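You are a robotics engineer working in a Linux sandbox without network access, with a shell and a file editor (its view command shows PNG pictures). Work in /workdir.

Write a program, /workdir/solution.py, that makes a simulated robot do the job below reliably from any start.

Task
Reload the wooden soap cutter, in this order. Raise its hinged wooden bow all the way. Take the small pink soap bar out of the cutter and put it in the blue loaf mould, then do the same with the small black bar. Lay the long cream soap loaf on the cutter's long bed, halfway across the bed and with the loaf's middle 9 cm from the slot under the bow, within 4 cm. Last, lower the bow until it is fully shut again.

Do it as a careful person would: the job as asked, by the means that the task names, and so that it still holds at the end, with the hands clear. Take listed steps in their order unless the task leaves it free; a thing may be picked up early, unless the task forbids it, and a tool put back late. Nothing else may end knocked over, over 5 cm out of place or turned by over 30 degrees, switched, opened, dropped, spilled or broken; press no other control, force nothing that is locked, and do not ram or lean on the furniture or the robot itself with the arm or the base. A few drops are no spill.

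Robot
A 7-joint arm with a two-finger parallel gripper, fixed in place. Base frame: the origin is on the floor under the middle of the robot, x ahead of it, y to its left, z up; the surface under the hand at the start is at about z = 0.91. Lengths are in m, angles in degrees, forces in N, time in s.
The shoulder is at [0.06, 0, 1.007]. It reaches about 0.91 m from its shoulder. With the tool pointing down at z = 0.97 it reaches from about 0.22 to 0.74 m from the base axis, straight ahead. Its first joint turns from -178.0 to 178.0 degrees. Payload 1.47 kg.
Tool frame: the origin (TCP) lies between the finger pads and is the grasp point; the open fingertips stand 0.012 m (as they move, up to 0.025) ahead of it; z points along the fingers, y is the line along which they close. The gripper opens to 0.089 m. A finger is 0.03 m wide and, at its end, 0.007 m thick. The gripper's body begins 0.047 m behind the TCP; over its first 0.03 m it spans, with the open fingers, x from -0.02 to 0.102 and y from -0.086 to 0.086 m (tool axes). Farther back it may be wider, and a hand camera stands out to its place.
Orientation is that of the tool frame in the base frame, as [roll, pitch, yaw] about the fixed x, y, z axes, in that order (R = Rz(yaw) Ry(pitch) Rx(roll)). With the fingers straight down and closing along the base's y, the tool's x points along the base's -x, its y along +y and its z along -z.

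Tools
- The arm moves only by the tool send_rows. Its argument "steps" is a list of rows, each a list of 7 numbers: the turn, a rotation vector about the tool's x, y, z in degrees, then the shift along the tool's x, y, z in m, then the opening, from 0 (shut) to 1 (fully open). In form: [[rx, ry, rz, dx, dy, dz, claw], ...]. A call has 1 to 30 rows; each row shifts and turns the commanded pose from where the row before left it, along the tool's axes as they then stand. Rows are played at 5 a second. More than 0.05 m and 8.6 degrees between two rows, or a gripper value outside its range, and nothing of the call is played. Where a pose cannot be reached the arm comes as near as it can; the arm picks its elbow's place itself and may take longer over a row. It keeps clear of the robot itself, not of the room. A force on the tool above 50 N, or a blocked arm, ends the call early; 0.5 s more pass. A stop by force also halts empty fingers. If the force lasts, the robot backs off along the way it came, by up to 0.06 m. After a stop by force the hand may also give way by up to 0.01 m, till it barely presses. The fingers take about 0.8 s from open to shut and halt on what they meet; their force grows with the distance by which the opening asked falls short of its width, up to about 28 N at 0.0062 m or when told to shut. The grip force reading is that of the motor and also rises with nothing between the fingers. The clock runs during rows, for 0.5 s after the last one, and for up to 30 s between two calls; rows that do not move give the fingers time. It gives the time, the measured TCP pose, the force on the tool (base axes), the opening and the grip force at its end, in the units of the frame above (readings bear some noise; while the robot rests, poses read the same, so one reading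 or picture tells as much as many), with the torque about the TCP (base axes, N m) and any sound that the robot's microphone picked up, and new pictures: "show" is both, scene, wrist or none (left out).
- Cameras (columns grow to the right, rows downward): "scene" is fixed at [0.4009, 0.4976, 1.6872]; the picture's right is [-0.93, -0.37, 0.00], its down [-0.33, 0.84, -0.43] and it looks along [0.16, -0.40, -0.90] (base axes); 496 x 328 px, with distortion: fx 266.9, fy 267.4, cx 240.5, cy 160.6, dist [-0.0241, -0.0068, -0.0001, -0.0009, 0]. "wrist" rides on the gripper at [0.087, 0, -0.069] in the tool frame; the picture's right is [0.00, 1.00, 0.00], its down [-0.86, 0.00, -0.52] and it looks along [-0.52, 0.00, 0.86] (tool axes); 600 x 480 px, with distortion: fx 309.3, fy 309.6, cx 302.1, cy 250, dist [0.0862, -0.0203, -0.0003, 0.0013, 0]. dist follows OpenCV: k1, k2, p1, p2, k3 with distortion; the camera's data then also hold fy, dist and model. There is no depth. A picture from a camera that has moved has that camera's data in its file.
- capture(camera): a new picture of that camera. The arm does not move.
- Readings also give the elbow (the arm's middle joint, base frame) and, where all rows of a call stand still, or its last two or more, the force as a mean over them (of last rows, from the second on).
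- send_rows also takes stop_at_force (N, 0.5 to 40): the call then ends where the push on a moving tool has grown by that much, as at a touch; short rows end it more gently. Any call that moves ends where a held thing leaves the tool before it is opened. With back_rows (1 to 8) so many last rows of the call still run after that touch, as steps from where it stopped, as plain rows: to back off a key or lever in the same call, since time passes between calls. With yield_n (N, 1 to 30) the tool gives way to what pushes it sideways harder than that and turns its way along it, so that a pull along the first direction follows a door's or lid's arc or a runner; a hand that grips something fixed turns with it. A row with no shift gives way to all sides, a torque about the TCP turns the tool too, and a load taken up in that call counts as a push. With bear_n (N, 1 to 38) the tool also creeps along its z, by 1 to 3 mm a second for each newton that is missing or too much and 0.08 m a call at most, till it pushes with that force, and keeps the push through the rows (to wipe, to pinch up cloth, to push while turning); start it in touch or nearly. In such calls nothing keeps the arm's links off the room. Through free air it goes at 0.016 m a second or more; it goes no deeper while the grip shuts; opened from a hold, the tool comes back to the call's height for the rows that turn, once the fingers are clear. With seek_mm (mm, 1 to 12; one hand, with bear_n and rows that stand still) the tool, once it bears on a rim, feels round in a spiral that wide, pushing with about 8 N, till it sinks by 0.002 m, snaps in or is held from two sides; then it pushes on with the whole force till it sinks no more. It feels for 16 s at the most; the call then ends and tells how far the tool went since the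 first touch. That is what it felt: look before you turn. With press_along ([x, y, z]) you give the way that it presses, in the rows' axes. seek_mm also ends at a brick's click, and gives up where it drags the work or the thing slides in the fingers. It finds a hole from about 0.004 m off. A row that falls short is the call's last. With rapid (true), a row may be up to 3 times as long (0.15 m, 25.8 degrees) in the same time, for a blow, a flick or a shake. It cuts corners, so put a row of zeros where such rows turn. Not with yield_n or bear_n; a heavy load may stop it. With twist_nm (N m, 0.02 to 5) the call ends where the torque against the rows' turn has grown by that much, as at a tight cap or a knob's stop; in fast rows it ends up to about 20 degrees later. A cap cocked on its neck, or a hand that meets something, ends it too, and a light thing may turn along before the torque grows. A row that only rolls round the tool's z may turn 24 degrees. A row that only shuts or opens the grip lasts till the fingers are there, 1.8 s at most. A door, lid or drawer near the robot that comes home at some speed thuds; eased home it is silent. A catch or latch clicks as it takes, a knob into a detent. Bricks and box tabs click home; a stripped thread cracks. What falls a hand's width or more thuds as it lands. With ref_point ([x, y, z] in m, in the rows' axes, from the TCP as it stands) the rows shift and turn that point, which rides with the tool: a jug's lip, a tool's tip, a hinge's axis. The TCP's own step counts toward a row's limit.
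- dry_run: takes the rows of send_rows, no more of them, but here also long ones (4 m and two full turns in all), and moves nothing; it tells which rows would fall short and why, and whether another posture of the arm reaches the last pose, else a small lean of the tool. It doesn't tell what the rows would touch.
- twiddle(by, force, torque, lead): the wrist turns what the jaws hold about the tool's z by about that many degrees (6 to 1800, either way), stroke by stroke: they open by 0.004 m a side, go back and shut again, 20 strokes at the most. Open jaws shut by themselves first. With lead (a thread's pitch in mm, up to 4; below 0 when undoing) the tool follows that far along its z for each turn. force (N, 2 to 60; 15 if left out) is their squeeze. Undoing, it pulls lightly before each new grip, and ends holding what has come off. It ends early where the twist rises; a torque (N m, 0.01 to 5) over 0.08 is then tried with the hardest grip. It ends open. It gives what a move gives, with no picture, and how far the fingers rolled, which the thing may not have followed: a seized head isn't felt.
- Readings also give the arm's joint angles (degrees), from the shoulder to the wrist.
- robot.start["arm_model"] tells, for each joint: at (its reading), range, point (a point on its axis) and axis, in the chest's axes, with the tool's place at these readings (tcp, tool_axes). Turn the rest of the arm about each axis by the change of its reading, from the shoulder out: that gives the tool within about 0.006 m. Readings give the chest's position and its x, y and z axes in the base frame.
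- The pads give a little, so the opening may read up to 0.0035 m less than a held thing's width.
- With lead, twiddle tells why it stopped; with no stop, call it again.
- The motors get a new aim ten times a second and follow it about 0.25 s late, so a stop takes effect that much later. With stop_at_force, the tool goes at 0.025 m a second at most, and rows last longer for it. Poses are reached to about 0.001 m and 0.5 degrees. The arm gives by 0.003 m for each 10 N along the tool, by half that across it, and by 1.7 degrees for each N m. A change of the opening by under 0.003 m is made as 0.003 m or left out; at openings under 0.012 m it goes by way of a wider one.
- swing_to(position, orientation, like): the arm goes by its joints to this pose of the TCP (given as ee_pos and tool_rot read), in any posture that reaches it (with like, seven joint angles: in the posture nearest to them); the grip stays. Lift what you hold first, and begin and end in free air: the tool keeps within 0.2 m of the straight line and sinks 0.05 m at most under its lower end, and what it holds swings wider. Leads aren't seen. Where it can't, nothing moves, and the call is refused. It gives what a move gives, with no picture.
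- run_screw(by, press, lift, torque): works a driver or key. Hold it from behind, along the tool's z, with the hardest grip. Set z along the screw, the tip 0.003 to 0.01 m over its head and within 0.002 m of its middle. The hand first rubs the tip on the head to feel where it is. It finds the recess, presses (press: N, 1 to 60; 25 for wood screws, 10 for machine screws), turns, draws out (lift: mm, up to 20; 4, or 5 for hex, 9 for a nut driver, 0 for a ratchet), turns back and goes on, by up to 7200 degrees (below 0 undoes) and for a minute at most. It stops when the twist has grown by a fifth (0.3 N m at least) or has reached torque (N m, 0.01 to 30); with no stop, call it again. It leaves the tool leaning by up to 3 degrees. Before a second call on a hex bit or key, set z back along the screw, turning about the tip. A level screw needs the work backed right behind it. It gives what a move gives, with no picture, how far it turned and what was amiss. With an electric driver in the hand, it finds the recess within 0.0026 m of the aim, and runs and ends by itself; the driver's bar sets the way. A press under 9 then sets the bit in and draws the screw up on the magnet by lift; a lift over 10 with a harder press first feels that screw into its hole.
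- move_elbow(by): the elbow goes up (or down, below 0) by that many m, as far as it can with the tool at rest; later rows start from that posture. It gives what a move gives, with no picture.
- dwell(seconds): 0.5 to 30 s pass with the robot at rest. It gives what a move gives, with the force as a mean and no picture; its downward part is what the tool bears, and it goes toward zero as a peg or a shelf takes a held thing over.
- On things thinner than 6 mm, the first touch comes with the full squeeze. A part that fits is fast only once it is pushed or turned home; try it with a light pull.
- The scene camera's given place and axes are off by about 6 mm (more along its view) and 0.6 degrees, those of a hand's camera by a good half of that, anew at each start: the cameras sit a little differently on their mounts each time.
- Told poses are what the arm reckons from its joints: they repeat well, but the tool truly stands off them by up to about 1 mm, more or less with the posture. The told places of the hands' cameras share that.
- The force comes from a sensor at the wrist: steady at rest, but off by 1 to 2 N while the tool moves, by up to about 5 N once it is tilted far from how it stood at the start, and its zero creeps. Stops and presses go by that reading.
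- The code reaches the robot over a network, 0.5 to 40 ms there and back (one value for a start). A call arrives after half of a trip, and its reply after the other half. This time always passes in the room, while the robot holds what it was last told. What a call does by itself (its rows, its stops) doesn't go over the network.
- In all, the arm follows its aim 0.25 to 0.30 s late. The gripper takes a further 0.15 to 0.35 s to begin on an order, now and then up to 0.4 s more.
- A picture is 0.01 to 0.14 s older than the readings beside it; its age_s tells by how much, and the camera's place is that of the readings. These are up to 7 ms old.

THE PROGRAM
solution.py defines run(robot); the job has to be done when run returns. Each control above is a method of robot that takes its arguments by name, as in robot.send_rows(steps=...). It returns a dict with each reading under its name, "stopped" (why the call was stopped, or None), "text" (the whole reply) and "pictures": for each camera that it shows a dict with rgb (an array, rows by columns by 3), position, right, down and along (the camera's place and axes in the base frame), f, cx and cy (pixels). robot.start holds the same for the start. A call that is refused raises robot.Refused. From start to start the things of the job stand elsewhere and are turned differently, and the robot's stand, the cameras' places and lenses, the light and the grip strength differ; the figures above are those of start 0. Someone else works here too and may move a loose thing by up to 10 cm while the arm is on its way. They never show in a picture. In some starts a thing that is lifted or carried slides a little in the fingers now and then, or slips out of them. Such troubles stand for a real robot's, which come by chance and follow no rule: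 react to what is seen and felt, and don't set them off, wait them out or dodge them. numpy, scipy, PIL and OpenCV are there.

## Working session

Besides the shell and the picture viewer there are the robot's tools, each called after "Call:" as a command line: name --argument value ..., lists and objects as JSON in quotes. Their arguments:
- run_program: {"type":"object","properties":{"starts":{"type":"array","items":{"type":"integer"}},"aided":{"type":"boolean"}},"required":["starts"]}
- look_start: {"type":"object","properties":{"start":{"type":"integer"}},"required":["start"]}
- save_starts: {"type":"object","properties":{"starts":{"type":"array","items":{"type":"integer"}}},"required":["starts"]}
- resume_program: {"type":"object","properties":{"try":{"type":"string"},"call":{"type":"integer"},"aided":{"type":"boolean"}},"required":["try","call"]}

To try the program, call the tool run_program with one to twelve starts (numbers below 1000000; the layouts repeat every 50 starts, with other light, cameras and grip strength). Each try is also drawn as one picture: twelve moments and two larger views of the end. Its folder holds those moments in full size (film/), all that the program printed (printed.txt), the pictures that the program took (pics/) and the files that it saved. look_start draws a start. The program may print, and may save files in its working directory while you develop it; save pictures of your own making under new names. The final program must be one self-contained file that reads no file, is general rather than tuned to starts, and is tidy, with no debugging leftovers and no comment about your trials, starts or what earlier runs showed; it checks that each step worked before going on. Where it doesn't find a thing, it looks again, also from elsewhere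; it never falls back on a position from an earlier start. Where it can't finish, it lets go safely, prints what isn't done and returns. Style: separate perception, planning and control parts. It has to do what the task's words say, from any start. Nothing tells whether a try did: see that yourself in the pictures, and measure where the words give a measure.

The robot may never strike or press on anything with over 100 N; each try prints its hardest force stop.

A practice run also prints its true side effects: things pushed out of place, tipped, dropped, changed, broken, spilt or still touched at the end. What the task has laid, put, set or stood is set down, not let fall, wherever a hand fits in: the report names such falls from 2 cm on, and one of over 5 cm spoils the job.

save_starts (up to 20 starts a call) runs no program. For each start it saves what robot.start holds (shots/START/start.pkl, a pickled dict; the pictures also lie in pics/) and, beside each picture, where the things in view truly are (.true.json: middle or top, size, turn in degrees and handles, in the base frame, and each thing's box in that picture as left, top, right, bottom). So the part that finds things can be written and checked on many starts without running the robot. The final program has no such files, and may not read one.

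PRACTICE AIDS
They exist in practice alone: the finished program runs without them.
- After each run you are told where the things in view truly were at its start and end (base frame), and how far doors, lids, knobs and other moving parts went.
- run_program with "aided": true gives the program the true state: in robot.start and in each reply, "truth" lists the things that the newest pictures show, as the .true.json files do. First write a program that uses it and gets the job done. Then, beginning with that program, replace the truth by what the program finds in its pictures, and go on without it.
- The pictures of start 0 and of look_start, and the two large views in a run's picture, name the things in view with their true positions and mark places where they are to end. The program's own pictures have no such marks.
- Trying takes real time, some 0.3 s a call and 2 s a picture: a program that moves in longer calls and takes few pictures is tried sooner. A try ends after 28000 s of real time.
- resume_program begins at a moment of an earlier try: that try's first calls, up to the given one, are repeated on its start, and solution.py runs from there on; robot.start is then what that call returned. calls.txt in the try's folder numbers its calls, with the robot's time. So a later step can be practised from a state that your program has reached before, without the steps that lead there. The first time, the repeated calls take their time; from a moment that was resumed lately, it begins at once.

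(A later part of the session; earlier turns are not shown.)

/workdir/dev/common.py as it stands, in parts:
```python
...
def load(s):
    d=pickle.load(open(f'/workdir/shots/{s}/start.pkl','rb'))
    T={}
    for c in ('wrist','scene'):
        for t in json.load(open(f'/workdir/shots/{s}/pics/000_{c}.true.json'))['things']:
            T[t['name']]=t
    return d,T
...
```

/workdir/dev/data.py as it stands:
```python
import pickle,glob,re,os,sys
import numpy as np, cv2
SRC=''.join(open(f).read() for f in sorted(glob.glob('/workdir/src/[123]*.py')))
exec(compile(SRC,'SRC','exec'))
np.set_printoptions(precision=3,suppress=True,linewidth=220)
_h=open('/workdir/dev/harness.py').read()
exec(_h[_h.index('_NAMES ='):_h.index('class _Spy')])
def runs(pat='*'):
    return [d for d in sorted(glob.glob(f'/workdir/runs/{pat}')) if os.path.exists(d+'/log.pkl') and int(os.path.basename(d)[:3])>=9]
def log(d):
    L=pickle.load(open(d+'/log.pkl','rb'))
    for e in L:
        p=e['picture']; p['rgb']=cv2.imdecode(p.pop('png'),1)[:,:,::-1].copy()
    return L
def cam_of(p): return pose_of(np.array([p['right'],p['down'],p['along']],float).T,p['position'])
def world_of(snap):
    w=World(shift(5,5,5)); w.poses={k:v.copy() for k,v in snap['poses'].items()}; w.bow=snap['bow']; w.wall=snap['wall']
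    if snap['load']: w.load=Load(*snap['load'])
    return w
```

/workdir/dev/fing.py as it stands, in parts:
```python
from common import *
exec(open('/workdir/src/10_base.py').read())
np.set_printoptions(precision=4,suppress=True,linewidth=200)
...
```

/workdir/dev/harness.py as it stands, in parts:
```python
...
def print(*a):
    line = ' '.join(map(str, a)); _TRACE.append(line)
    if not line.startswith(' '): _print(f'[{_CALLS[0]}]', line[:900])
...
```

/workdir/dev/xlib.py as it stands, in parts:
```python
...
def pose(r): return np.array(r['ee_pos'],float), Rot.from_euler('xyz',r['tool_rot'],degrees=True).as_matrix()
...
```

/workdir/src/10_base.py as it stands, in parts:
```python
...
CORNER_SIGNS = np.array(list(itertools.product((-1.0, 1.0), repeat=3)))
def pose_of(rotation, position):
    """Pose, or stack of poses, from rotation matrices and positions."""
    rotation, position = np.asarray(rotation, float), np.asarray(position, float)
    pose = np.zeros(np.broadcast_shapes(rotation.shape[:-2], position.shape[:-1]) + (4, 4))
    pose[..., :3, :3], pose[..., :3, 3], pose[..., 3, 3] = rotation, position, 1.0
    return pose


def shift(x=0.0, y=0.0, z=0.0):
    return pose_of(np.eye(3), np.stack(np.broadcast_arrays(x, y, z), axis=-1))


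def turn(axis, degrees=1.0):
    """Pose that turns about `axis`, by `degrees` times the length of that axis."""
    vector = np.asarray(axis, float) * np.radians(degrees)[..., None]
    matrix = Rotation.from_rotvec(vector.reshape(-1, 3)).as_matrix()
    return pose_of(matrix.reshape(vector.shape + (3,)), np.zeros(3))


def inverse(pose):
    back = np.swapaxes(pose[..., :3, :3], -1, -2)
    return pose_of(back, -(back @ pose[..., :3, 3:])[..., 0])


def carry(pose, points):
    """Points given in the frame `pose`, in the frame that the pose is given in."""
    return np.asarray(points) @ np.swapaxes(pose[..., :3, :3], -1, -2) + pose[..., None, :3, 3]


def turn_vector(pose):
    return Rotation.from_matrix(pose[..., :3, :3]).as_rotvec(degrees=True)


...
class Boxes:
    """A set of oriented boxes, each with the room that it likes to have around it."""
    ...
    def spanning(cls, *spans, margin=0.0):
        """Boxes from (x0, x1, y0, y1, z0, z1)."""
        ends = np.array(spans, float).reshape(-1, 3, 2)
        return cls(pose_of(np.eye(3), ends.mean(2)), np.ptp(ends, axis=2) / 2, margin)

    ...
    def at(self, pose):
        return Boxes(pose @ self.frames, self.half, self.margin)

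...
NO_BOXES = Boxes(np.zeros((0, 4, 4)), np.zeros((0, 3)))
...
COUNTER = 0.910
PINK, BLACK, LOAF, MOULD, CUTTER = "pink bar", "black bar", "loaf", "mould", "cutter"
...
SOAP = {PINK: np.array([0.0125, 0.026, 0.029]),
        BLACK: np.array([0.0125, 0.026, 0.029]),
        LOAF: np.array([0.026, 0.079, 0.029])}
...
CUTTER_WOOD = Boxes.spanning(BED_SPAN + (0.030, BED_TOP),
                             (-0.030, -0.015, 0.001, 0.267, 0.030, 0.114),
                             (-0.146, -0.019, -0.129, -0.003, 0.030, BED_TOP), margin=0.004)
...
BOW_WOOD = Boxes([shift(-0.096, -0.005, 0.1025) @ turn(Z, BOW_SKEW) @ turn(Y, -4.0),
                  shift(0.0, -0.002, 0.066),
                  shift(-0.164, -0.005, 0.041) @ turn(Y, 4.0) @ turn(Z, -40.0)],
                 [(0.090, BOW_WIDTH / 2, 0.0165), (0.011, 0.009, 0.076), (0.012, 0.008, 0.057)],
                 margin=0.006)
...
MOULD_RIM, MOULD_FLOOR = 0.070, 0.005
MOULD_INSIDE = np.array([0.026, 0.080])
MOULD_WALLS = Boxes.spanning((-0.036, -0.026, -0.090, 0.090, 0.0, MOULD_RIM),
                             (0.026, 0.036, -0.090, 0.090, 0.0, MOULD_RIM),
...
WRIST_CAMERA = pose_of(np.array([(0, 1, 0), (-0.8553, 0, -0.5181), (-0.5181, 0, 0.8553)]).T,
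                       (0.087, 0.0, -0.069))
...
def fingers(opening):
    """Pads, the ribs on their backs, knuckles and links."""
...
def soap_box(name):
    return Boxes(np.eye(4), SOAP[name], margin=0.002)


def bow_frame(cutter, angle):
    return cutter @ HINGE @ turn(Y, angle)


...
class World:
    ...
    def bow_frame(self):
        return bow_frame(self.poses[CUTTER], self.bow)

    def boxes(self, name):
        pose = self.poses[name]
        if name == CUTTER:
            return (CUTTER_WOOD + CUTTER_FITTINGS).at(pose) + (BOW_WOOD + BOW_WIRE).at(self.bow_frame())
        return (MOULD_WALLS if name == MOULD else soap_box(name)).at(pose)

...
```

View /workdir/view/a.png

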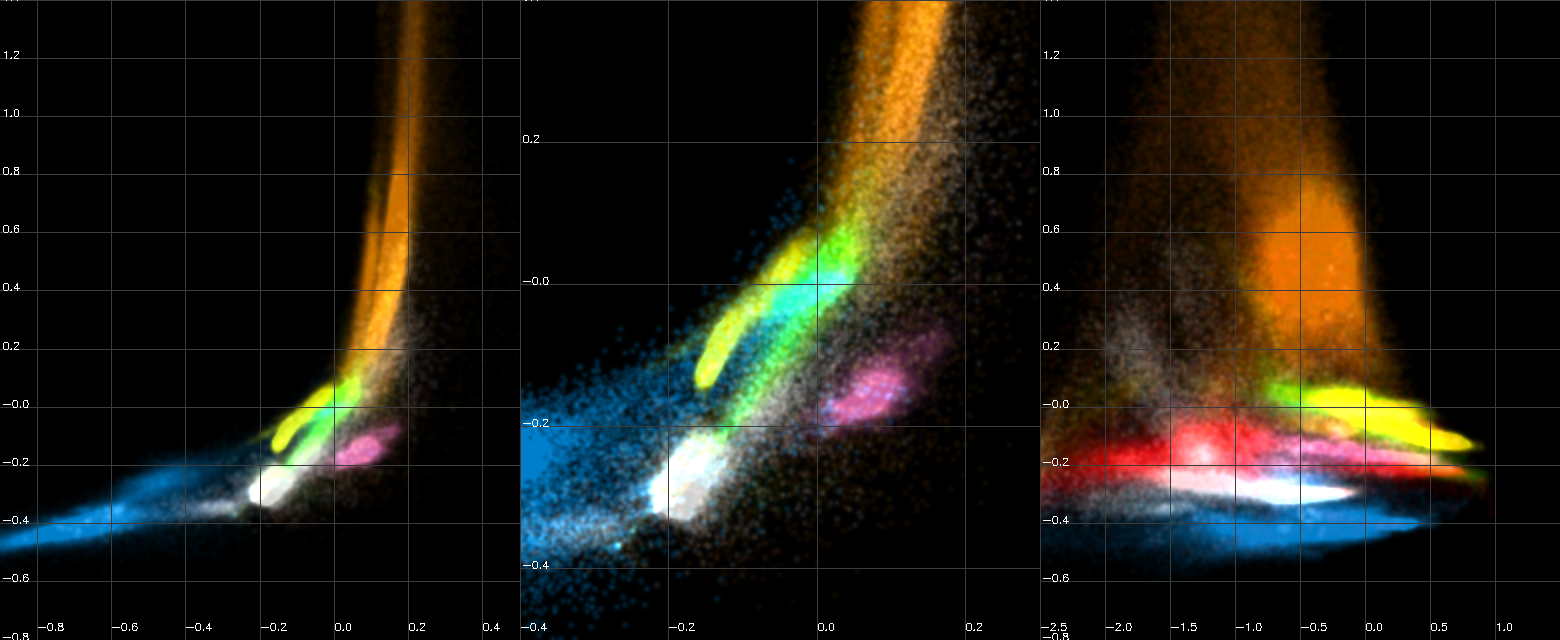

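```bash
cd /workdir; cat > src/20_perception.py <<'EOF'

# ===================================================================== perception
# A thing is found by its colour, then its model is fitted to the edges in the picture.

FACES = np.array([np.flatnonzero(CORNER_SIGNS[:, axis] == sign) for axis in range(3) for sign in (-1, 1)])
EDGES = np.array([(*np.intersect1d(FACES[a], FACES[b]), a, b)
                  for a, b in itertools.combinations(range(6), 2) if a // 2 != b // 2])

# How freely a fit may shift (m) and turn (degrees) a thing, and turn the bow.
RESTING = np.array([0.03, 0.03, 0.0008, 0.4, 0.4, 15.0, 10.0])
LEANING = np.array([0.03, 0.03, 0.02, 20.0, 20.0, 20.0, 10.0])
GRIPPED = np.array([0.008, 0.0007, 0.008, 0.5, 10.0, 0.5, 10.0])

# The map of the counter, as seen from above.
MAP_CELL, MAP_CORNER, MAP_SIZE = 0.005, np.array([-0.40, -0.50]), (290, 330)
MAP_POINTS = MAP_CORNER + MAP_CELL * np.dstack(np.meshgrid(*map(np.arange, MAP_SIZE)))

WOOD = "wood"


def between(value, low, high, soft):
    return np.clip(np.minimum(value - low, high - value) / soft + 0.5, 0.0, 1.0)


def colour_evidence(name, tint):
    """How much each pixel looks like a thing, from its tint relative to the counter's."""
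    red, yellow, light = np.moveaxis(tint, -1, 0)
    green = yellow - 1.4 * red
    if name == WOOD:
        return between(red, -0.07, 0.08, 0.03) * between(yellow, -0.10, 0.11, 0.03) * between(green, -0.07, 0.06, 0.03)
    if name == CUTTER:
        return between(yellow, 0.15, 9.0, 0.10) * between(red, -0.01, 0.40, 0.04)
    if name == MOULD:
        return between(red, -9.0, -0.33, 0.10) * between(yellow, -0.75, -0.10, 0.10)
    if name == PINK:
        return between(green, -0.55, -0.12, 0.08) * between(red, -0.20, 0.30, 0.06) * between(yellow, -0.40, 0.05, 0.06)
    if name == LOAF:
        return (between(green, 0.05, 0.22, 0.04) * between(red, -0.22, 0.01, 0.04)
                * between(yellow, -0.19, 0.15, 0.04) * between(light, -1.2, 9.0, 0.4))
    grey = between(yellow, -0.50, -0.17, 0.08) * between(light, -9.0, -0.15, 0.2)
    dark = between(yellow, -0.50, 0.30, 0.15) * between(light, -9.0, -1.35, 0.3)
    return np.maximum(grey, dark) * between(red, -0.38, 0.15, 0.08)


def ray_depths(eye, rays, frames, half):
    """Distance along each ray to the nearest of some boxes; frames may be stacked hypotheses."""
    origin = ((eye - frames[..., None, :3, 3]) @ frames[..., :3, :3]).astype(np.float32)
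    along = rays.astype(np.float32) @ frames[..., :3, :3].astype(np.float32)
    inverse_along = 1.0 / (along + np.float32(1e-9))
    middle, reach = -origin * inverse_along, half[:, None].astype(np.float32) * np.abs(inverse_along)
    near, far = middle - reach, middle + reach
    near = np.maximum(np.maximum(near[..., 0], near[..., 1]), near[..., 2])
    far = np.minimum(np.minimum(far[..., 0], far[..., 1]), far[..., 2])
    return np.where((near < far) & (near > 0), near, np.inf).min(axis=-2, initial=np.inf)


class View:
    """A picture without distortion, as tints (red over green, green over blue, lightness)."""

    def __init__(self, picture):
        self.pose = pose_of(np.array([picture[axis] for axis in ("right", "down", "along")]).T,
                            picture["position"])
        self.focal = np.array([picture["f"], picture.get("fy", picture["f"])])
        self.centre = np.array([picture["cx"], picture["cy"]])
        lens = (np.r_[np.c_[np.diag(self.focal), self.centre], [Z]],
                np.array(picture.get("dist", np.zeros(5)), float))
        rgb = np.asarray(picture["rgb"], np.float32)
        cover = cv2.undistort(np.ones(rgb.shape[:2], np.float32), *lens)
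        self.valid = cv2.erode(cover, np.ones((9, 9)), borderValue=0.0)
        red, green, blue = np.moveaxis(np.log(cv2.GaussianBlur(cv2.undistort(rgb, *lens), (0, 0), 0.7) + 6), -1, 0)
        self.tint = np.dstack([red - green, green - blue, (red + green + blue) / 3])
        self.counter_tint = None
        self._evidence = {}

    @property
    def eye(self):
        return self.pose[:3, 3]

    def evidence(self, name):
        if name not in self._evidence:
            tint = cv2.GaussianBlur(self.tint, (0, 0), 0.9) - self.counter_tint
            self._evidence[name] = colour_evidence(name, tint).astype(np.float32)
        return self._evidence[name]

    def project(self, points):
        """Pixels of points; those behind the camera land far outside the picture."""
        local = (points - self.eye) @ self.pose[:3, :3]
        pixels = self.centre + self.focal * local[..., :2] / np.maximum(local[..., 2:], 0.01)
        return np.where(local[..., 2:] > 0.01, pixels, -1e4)

    def rays(self, pixels):
        rays = np.c_[(pixels - self.centre) / self.focal, np.ones(len(pixels))] @ self.pose[:3, :3].T
        return rays / np.linalg.norm(rays, axis=1, keepdims=True)

    @staticmethod
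    def sample(image, pixels):
        """Values of an image at a (rows, columns, 2) array of pixels."""
        return cv2.remap(image, pixels.astype(np.float32), None, cv2.INTER_LINEAR)

    def from_above(self, image, height):
        """The image laid out on the map, taking all in it to be at one height."""
        points = np.dstack([MAP_POINTS, np.full(MAP_POINTS.shape[:2], height)])
        return self.sample(image, self.project(points))

    def wood_tint(self):
        """Commonest tint near that of the counter's wood, and how many map cells have it."""
        tints = self.from_above(self.tint, COUNTER)[self.from_above(self.valid, COUNTER) > 0.9]
        tint = np.array([0.20, 0.29, 4.6])
        for spread in (0.06, 0.05, 0.04, 0.03, 0.03, 0.03):
            weights = np.exp(-0.5 * (((tints - tint) / (spread, spread, 0.8)) ** 2).sum(axis=1))
            tint = (weights @ tints + 1e-3 * tint) / (weights.sum() + 1e-3)
        return tint, weights.sum()


class Model:
    """The look of a thing: convex parts with eight corners each, and which of them are the bow's."""

    def __init__(self, name, boxes, on_bow=False):
        self.name, self.boxes = name, boxes
        self.on_bow = np.broadcast_to(on_bow, len(boxes.half))
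        self.own_corners = CORNER_SIGNS * boxes.half[:, None]
        if name == MOULD:
            self.own_corners[:, ::2, :2] *= MOULD_FOOT / boxes.half[:, :2]

    def frames(self, pose, bow=0.0):
        """Frames of the parts, for one pose or a stack of them."""
        carriers = np.where(self.on_bow[:, None, None], bow_frame(pose, bow)[..., None, :, :, ][..., :, :],
                            pose[..., None, :, :]) if self.on_bow.any() else pose[..., None, :, :]
        return carriers @ self.boxes.frames

    def corners(self, pose, bow=0.0):
        return carry(self.frames(pose, bow), self.own_corners)


MODELS = {name: Model(name, soap_box(name)) for name in SOAP}
MODELS[MOULD] = Model(MOULD, MOULD_BLOCK)
MODELS[CUTTER] = Model(CUTTER, CUTTER_WOOD + BOW_WOOD, np.arange(6) >= 3)


class Outline:
    """Points on those edges of a model that show in a view, with their outward normals."""

    def __init__(self, view, model, pose, bow, occluders):
        corners = model.corners(pose, bow)
        faces, middles = corners[:, FACES], corners.mean(axis=1)
        normals = np.cross(faces[:, :, 3] - faces[:, :, 0], faces[:, :, 2] - faces[:, :, 1])
        facing = (np.einsum("pfi,pfi->pf", normals, view.eye - faces.mean(axis=2))
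                  * np.einsum("pfi,pfi->pf", normals, faces.mean(axis=2) - middles[:, None]) > 0)
        shown = facing[:, EDGES[:, 2:]].sum(axis=2)
        part, edge = np.nonzero((shown == 1) | (shown == 2) & (model.name in SOAP))
        first, last = (corners[part, EDGES[edge, end]] - view.eye for end in (0, 1))
        plane = np.cross(first, last)
        plane *= -np.sign(np.einsum("ei,ei->e", plane, middles[part] - view.eye))[:, None]
        angle = np.arctan2(np.linalg.norm(plane, axis=1), np.einsum("ei,ei->e", first, last))
        counts = np.clip(angle * view.focal[0] / 5, 2, 50).astype(int)
        which = np.repeat(np.arange(len(part)), counts)
        share = np.concatenate([np.linspace(0.5 / n + 0.03, 0.97 - 0.5 / n, n) for n in counts])
        weights = np.zeros((len(which), corners.shape[0] * 8))
        for end, weight in enumerate((1 - share, share)):
            weights[np.arange(len(which)), (8 * part + EDGES[edge, end])[which]] = weight
        normal = (plane @ view.pose[:3, :2])[which]
        normal /= np.linalg.norm(normal, axis=1, keepdims=True) + 1e-12
        points = weights @ corners.reshape(-1, 3)
        pixels, distance = view.project(points), np.linalg.norm(points - view.eye, axis=1)
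        outer = (shown[part, edge] == 1)[which]

        beside = view.rays(pixels + 4 * normal)
        bare = ~outer | np.isinf(ray_depths(view.eye, beside, model.frames(pose, bow), model.boxes.half))
        bare |= len(corners) == 1
        keep = bare & (view.sample(view.valid, pixels[None])[0] > 0.9)
        for rays in (beside, view.rays(pixels - 4 * normal)):
            keep &= ray_depths(view.eye, rays, occluders.frames, occluders.half) > distance - 0.002
        self.share = (keep & outer).sum() / max((bare & outer).sum(), 1)
        self.weights, self.pixels, self.normal, self.outer = (
            values[keep] for values in (weights, pixels, normal, outer))

    def match(self, view, evidence, radius):
        """How far outside each point the best edge lies, in pixels, and how good it is."""
        steps = np.arange(-radius - 5, radius + 6)
        across = self.pixels[:, None] + steps[:, None] * self.normal[:, None]
        along = self.normal[:, None, ::-1] * (1.5, -1.5)
        tint = sum(view.sample(view.tint, across + side * along) for side in (-1, 0, 1)) / 3
        likeness = view.sample(evidence, across)
        valid = view.sample(view.valid, across) > 0.9

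        def window(values, start, stop):
            return sum(values[:, 4 + offset:values.shape[1] - 4 + offset] for offset in range(start, stop)) / (stop - start)

        contrast = np.linalg.norm((window(tint, -2, 0) - window(tint, 1, 3)) * (2.0, 1.5, 1.0), axis=2)
        inside, outside = window(likeness, -4, -1), window(likeness, 2, 5)
        fitting = np.where(self.outer[:, None], (0.3 + 0.7 * inside) * (1 - 0.8 * outside),
                           0.6 * np.maximum(inside, outside))
        before, here, after = contrast[:, :-2], contrast[:, 1:-1], contrast[:, 2:]
        goodness = ((np.minimum(contrast / 0.25, 1.0) * fitting)[:, 1:-1]
                    * ((here >= before) & (here > after)) * valid[:, 5:-5])
        offsets = steps[5:-5] + 0.5 * (after - before) / np.maximum(2 * here - before - after, 1e-6)
        best = (goodness * np.exp(-0.5 * (steps[5:-5] / (radius + 1)) ** 2)).argmax(axis=1)
        rows = np.arange(len(best))
        return np.where(goodness[rows, best] > 0, offsets[rows, best], 0.0), goodness[rows, best]


class Fit:
    """A model's pose, fitted from a guess to the edges in a view, and how well they agree."""

    def __init__(self, view, model, guess, bow, occluders, freedom, axes=np.eye(4), radii=(14, 9, 5, 3, 3)):
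        pivot = pose_of(axes[:3, :3], guess[:3, 3])

        def placed(change):
            return (pivot @ shift(*change.T[:3]) @ turn(change[..., 3:6]) @ inverse(pivot) @ guess,
                    bow + change[..., 6])

        evidence, change = view.evidence(model.name), np.zeros(7)
        self.quality, self.share, self.doubt = 0.0, 0.0, np.inf
        self.pose, self.bow = guess, bow
        for radius in radii:
            outline = Outline(view, model, self.pose, self.bow, occluders)
            if outline.outer.sum() < 6:
                return
            offsets, goodness = outline.match(view, evidence, radius)
            corners = model.corners(*placed(change + 0.01 * np.diag(freedom))).reshape(7, -1, 3)
            slopes = ((view.project(outline.weights @ corners) - outline.pixels) * outline.normal).sum(axis=2).T / 0.01
            step = np.zeros(7)
            for scale in np.geomspace(radius, max(radius / 5, 0.8), 5):
                weights = goodness / (1 + ((offsets - slopes @ step) / scale) ** 2) ** 2 / 2.5 ** 2
                certainty = slopes.T * weights @ slopes + np.eye(7)
                step = np.linalg.solve(certainty, slopes.T * weights @ offsets - change / freedom)
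            change = change + step * freedom
            self.pose, self.bow = placed(change)
        agreeing = np.minimum(goodness / 0.5, 1.0) * between(np.abs(offsets - slopes @ step), -9.0, 1.8, 1.5)
        self.support = agreeing[outline.outer].sum() / (outline.outer.sum() + 3)
        self.fill = colour_fill(view, model, self.pose, self.bow, occluders)
        self.quality = (2 * self.support + self.fill) / 3
        self.share = outline.share
        self.doubt = np.linalg.norm((np.sqrt(np.diag(np.linalg.inv(certainty))) * freedom)[:3])


def colour_fill(view, model, pose, bow, occluders):
    """How much of what shows of a model has the thing's colour."""
    spots = np.array(list(itertools.product((-0.7, -0.25, 0.25, 0.7), repeat=3)))
    frames = model.frames(pose, bow)
    pixels = view.project(carry(frames, spots * model.boxes.half[:, None]).reshape(-1, 3))
    rays = view.rays(pixels)
    shown = ((view.sample(view.valid, pixels[None])[0] > 0.9)
             & (ray_depths(view.eye, rays, frames, model.boxes.half)
                < ray_depths(view.eye, rays, occluders.frames, occluders.half)))
    return view.sample(view.evidence(model.name), pixels[None])[0][shown].sum() / (shown.sum() + 1)
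EOF
python3 - <<'EOF'
p='/workdir/src/10_base.py'; s=open(p).read()
s=s.replace("MOULD_INSIDE = np.array([0.026, 0.080])\n","MOULD_INSIDE, MOULD_FOOT = np.array([0.026, 0.080]), np.array([0.034, 0.086])\nMOULD_BLOCK = Boxes.spanning((-0.036, 0.036, -0.090, 0.090, 0.0, MOULD_RIM))\n")
open(p,'w').write(s)
p='/workdir/src/20_perception.py'; s=open(p).read()
a=s.index("        carriers = np.where("); b=s.index("        return carriers @")
s=s[:a]+"""        carriers = np.where(self.on_bow[:, None, None], bow_frame(pose, bow)[..., None, :, :],
                            pose[..., None, :, :])
"""+s[b:]
open(p,'w').write(s)
EOF
cd dev; cat > fing2.py <<'EOF'
from data import *
from common import load
# measure the finger edges: offsets of nominal segments in all starts
def overlay(view,model,pose,bow,occ,im,col=(0,0,255),s=1):
    o=Outline(view,model,pose,bow,occ)
    for p,ou in zip(o.pixels,o.outer): cv2.circle(im,tuple(int(round(x)) for x in (p+0.5)*s*8-4),8 if ou else 5,col,-1,cv2.LINE_AA,3)
def picture(view,gamma=0.6):
    a,b,L=np.moveaxis(view.tint,-1,0); g=L-(a-b)/3
    return (255*(np.clip(np.exp(np.dstack([g-b,g,g+a]))-6,0,255)/255)**gamma).astype(np.uint8)
if __name__=='__main__':
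    acc=[]
    for s in range(40):
        d,T=load(s); v=View(d['pictures']['wrist']); v.pose=WRIST_CAMERA
        acc.append(v.tint[...,2])
    m=np.median(acc,0); im=cv2.resize(cv2.cvtColor(np.clip((m-3)*120,0,255).astype(np.uint8),cv2.COLOR_GRAY2BGR),None,fx=2.5,fy=2.5)
    for B,c in ((fingers(0.0889),(0,0,255)),):
        for cs in B.corners():
            p=v.project(cs)
            for e in EDGES: cv2.line(im,tuple(((p[e[0]]+.5)*2.5).astype(int)),tuple(((p[e[1]]+.5)*2.5).astype(int)),c,1)
    cv2.imwrite('/workdir/view/a.png',im[600:])
EOF
python3 fing2.py
```

```text
(no output)
```

View /workdir/view/a.png

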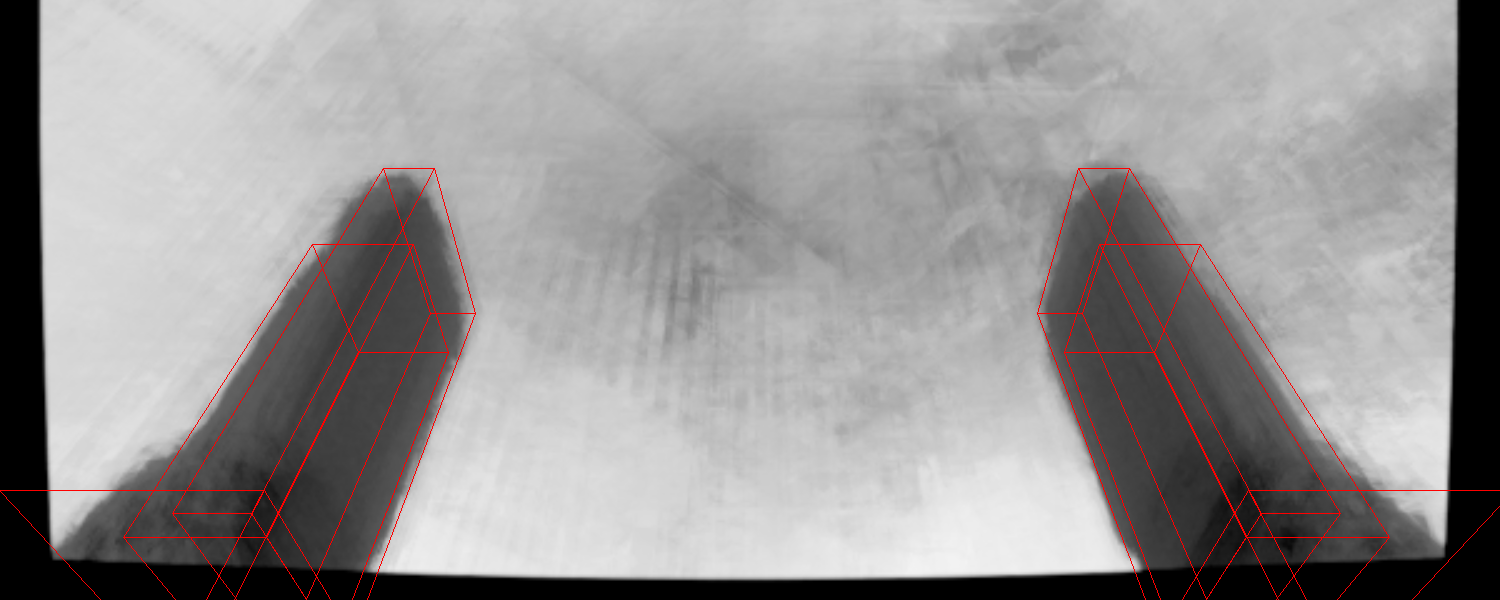

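```bash
cd /workdir; python3 - <<'EOF'
p='/workdir/src/20_perception.py'; s=open(p).read()
s=s.replace('WOOD = "wood"\n','WOOD, FINGERS = "wood", "fingers"\n')
s=s.replace('''    grey = between(yellow''','''    if name == FINGERS:
        return between(light, -9.0, -0.6, 0.4) * between(yellow, -0.60, 0.20, 0.15)
    grey = between(yellow''')
open(p,'w').write(s)
EOF
cd dev; cat > fing3.py <<'EOF'
from data import *
from common import load
from fing2 import overlay,picture
from scipy.optimize import least_squares
V=[]
for s in range(40):
    d,T=load(s); v=View(d['pictures']['wrist']); v.counter_tint,n=v.wood_tint(); v.pose=WRIST_CAMERA; V.append(v)
def model(q):
    mx,mo,mi,px,pz,pi,rx,ro,rz,tip=q/1000; I=0.0445
    parts=((mx,I+mi,I+mo,-0.03,tip),(px,I+pi,I+mi,-0.03,tip-pz),(rx,I+mi,I+ro,-0.03,tip-rz))
    B=Boxes.spanning(*[(-x,x,sd*y0,sd*y1,z0,z1) for x,y0,y1,z0,z1 in parts for sd in (-1,1)])
    return Model(FINGERS,B.at(inverse(WRIST_CAMERA)))
q=np.array([15,7,2,14,1,0.3,11,13,10,12.]); FR=np.array([.004,.004,.004,.3,.3,.3,1])
for it in range(4):
    m=model(q); fits=[Fit(v,m,WRIST_CAMERA,0,NO_BOXES,FR,WRIST_CAMERA,radii=(20,12,7,4,3)) for v in V]
    D=np.array([np.r_[(f.pose[:3,3]-WRIST_CAMERA[:3,3])*1000,turn_vector(inverse(WRIST_CAMERA)@f.pose)] for f in fits])
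    print(q.round(2),'support',np.percentile([f.support for f in fits],[0,10,50]),'mean',D.mean(0),'sd',D.std(0))
    O=[Outline(v,m,f.pose,0,NO_BOXES) for v,f in zip(V,fits)]; M=[o.match(v,v.evidence(FINGERS),4) for o,v in zip(O,V)]
    def res(q2):
        m2=model(q2); r=[]
        for v,f,o,(off,g) in zip(V,fits,O,M):
            r.append(g*(((v.project(o.weights@m2.corners(f.pose).reshape(-1,3))-o.pixels)*o.normal).sum(1)-off))
        return np.r_[np.concatenate(r),(q2-q)*3]
    if it<3: q=least_squares(res,q,loss='soft_l1',f_scale=0.5).x
    print('  rms',np.sqrt(np.mean(res(q)**2)))
ims=[]
for i in (0,2,8,11):
    im=cv2.resize(picture(V[i]),None,fx=3,fy=3,interpolation=cv2.INTER_CUBIC); overlay(V[i],m,fits[i].pose,0,NO_BOXES,im,s=3); ims.append(im[840:1440,240:640])
cv2.imwrite('/workdir/view/a.png',np.hstack(ims))
EOF
OMP_NUM_THREADS=1 python3 fing3.py
```

```text
[15.   7.   2.  14.   1.   0.3 11.  13.  10.  12. ] support [0.482 0.524 0.552] mean [-1.725 -0.692 -0.101 -0.014 -0.005  0.002] sd [2.601 2.099 3.647 0.031 0.034 0.064]
  rms 0.814067170591558
[14.89  8.63  1.19 13.82  0.82  0.71 11.51 12.58  9.98 12.  ] support [0.776 0.785 0.859] mean [-1.683 -0.73  -0.244 -0.008 -0.039 -0.044] sd [2.63  2.16  3.749 0.035 0.08  0.161]
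  rms 0.6870676320206044
[14.89  9.09  1.15 13.8   0.83  0.68 14.33 10.43 11.84 11.96] support [0.741 0.766 0.812] mean [-1.696 -0.742 -0.218 -0.023 -0.034 -0.039] sd [2.62  2.148 3.753 0.039 0.087 0.16 ]
  rms 0.8812838269139365
[14.89  9.83  1.16 13.8   0.85  0.69 14.83 10.07 11.4  12.  ] support [0.708 0.766 0.825] mean [-1.626 -0.726 -0.215 -0.036 -0.04  -0.043] sd [2.571 2.109 3.746 0.039 0.1   0.166]
  rms 0.9327867895062618
```

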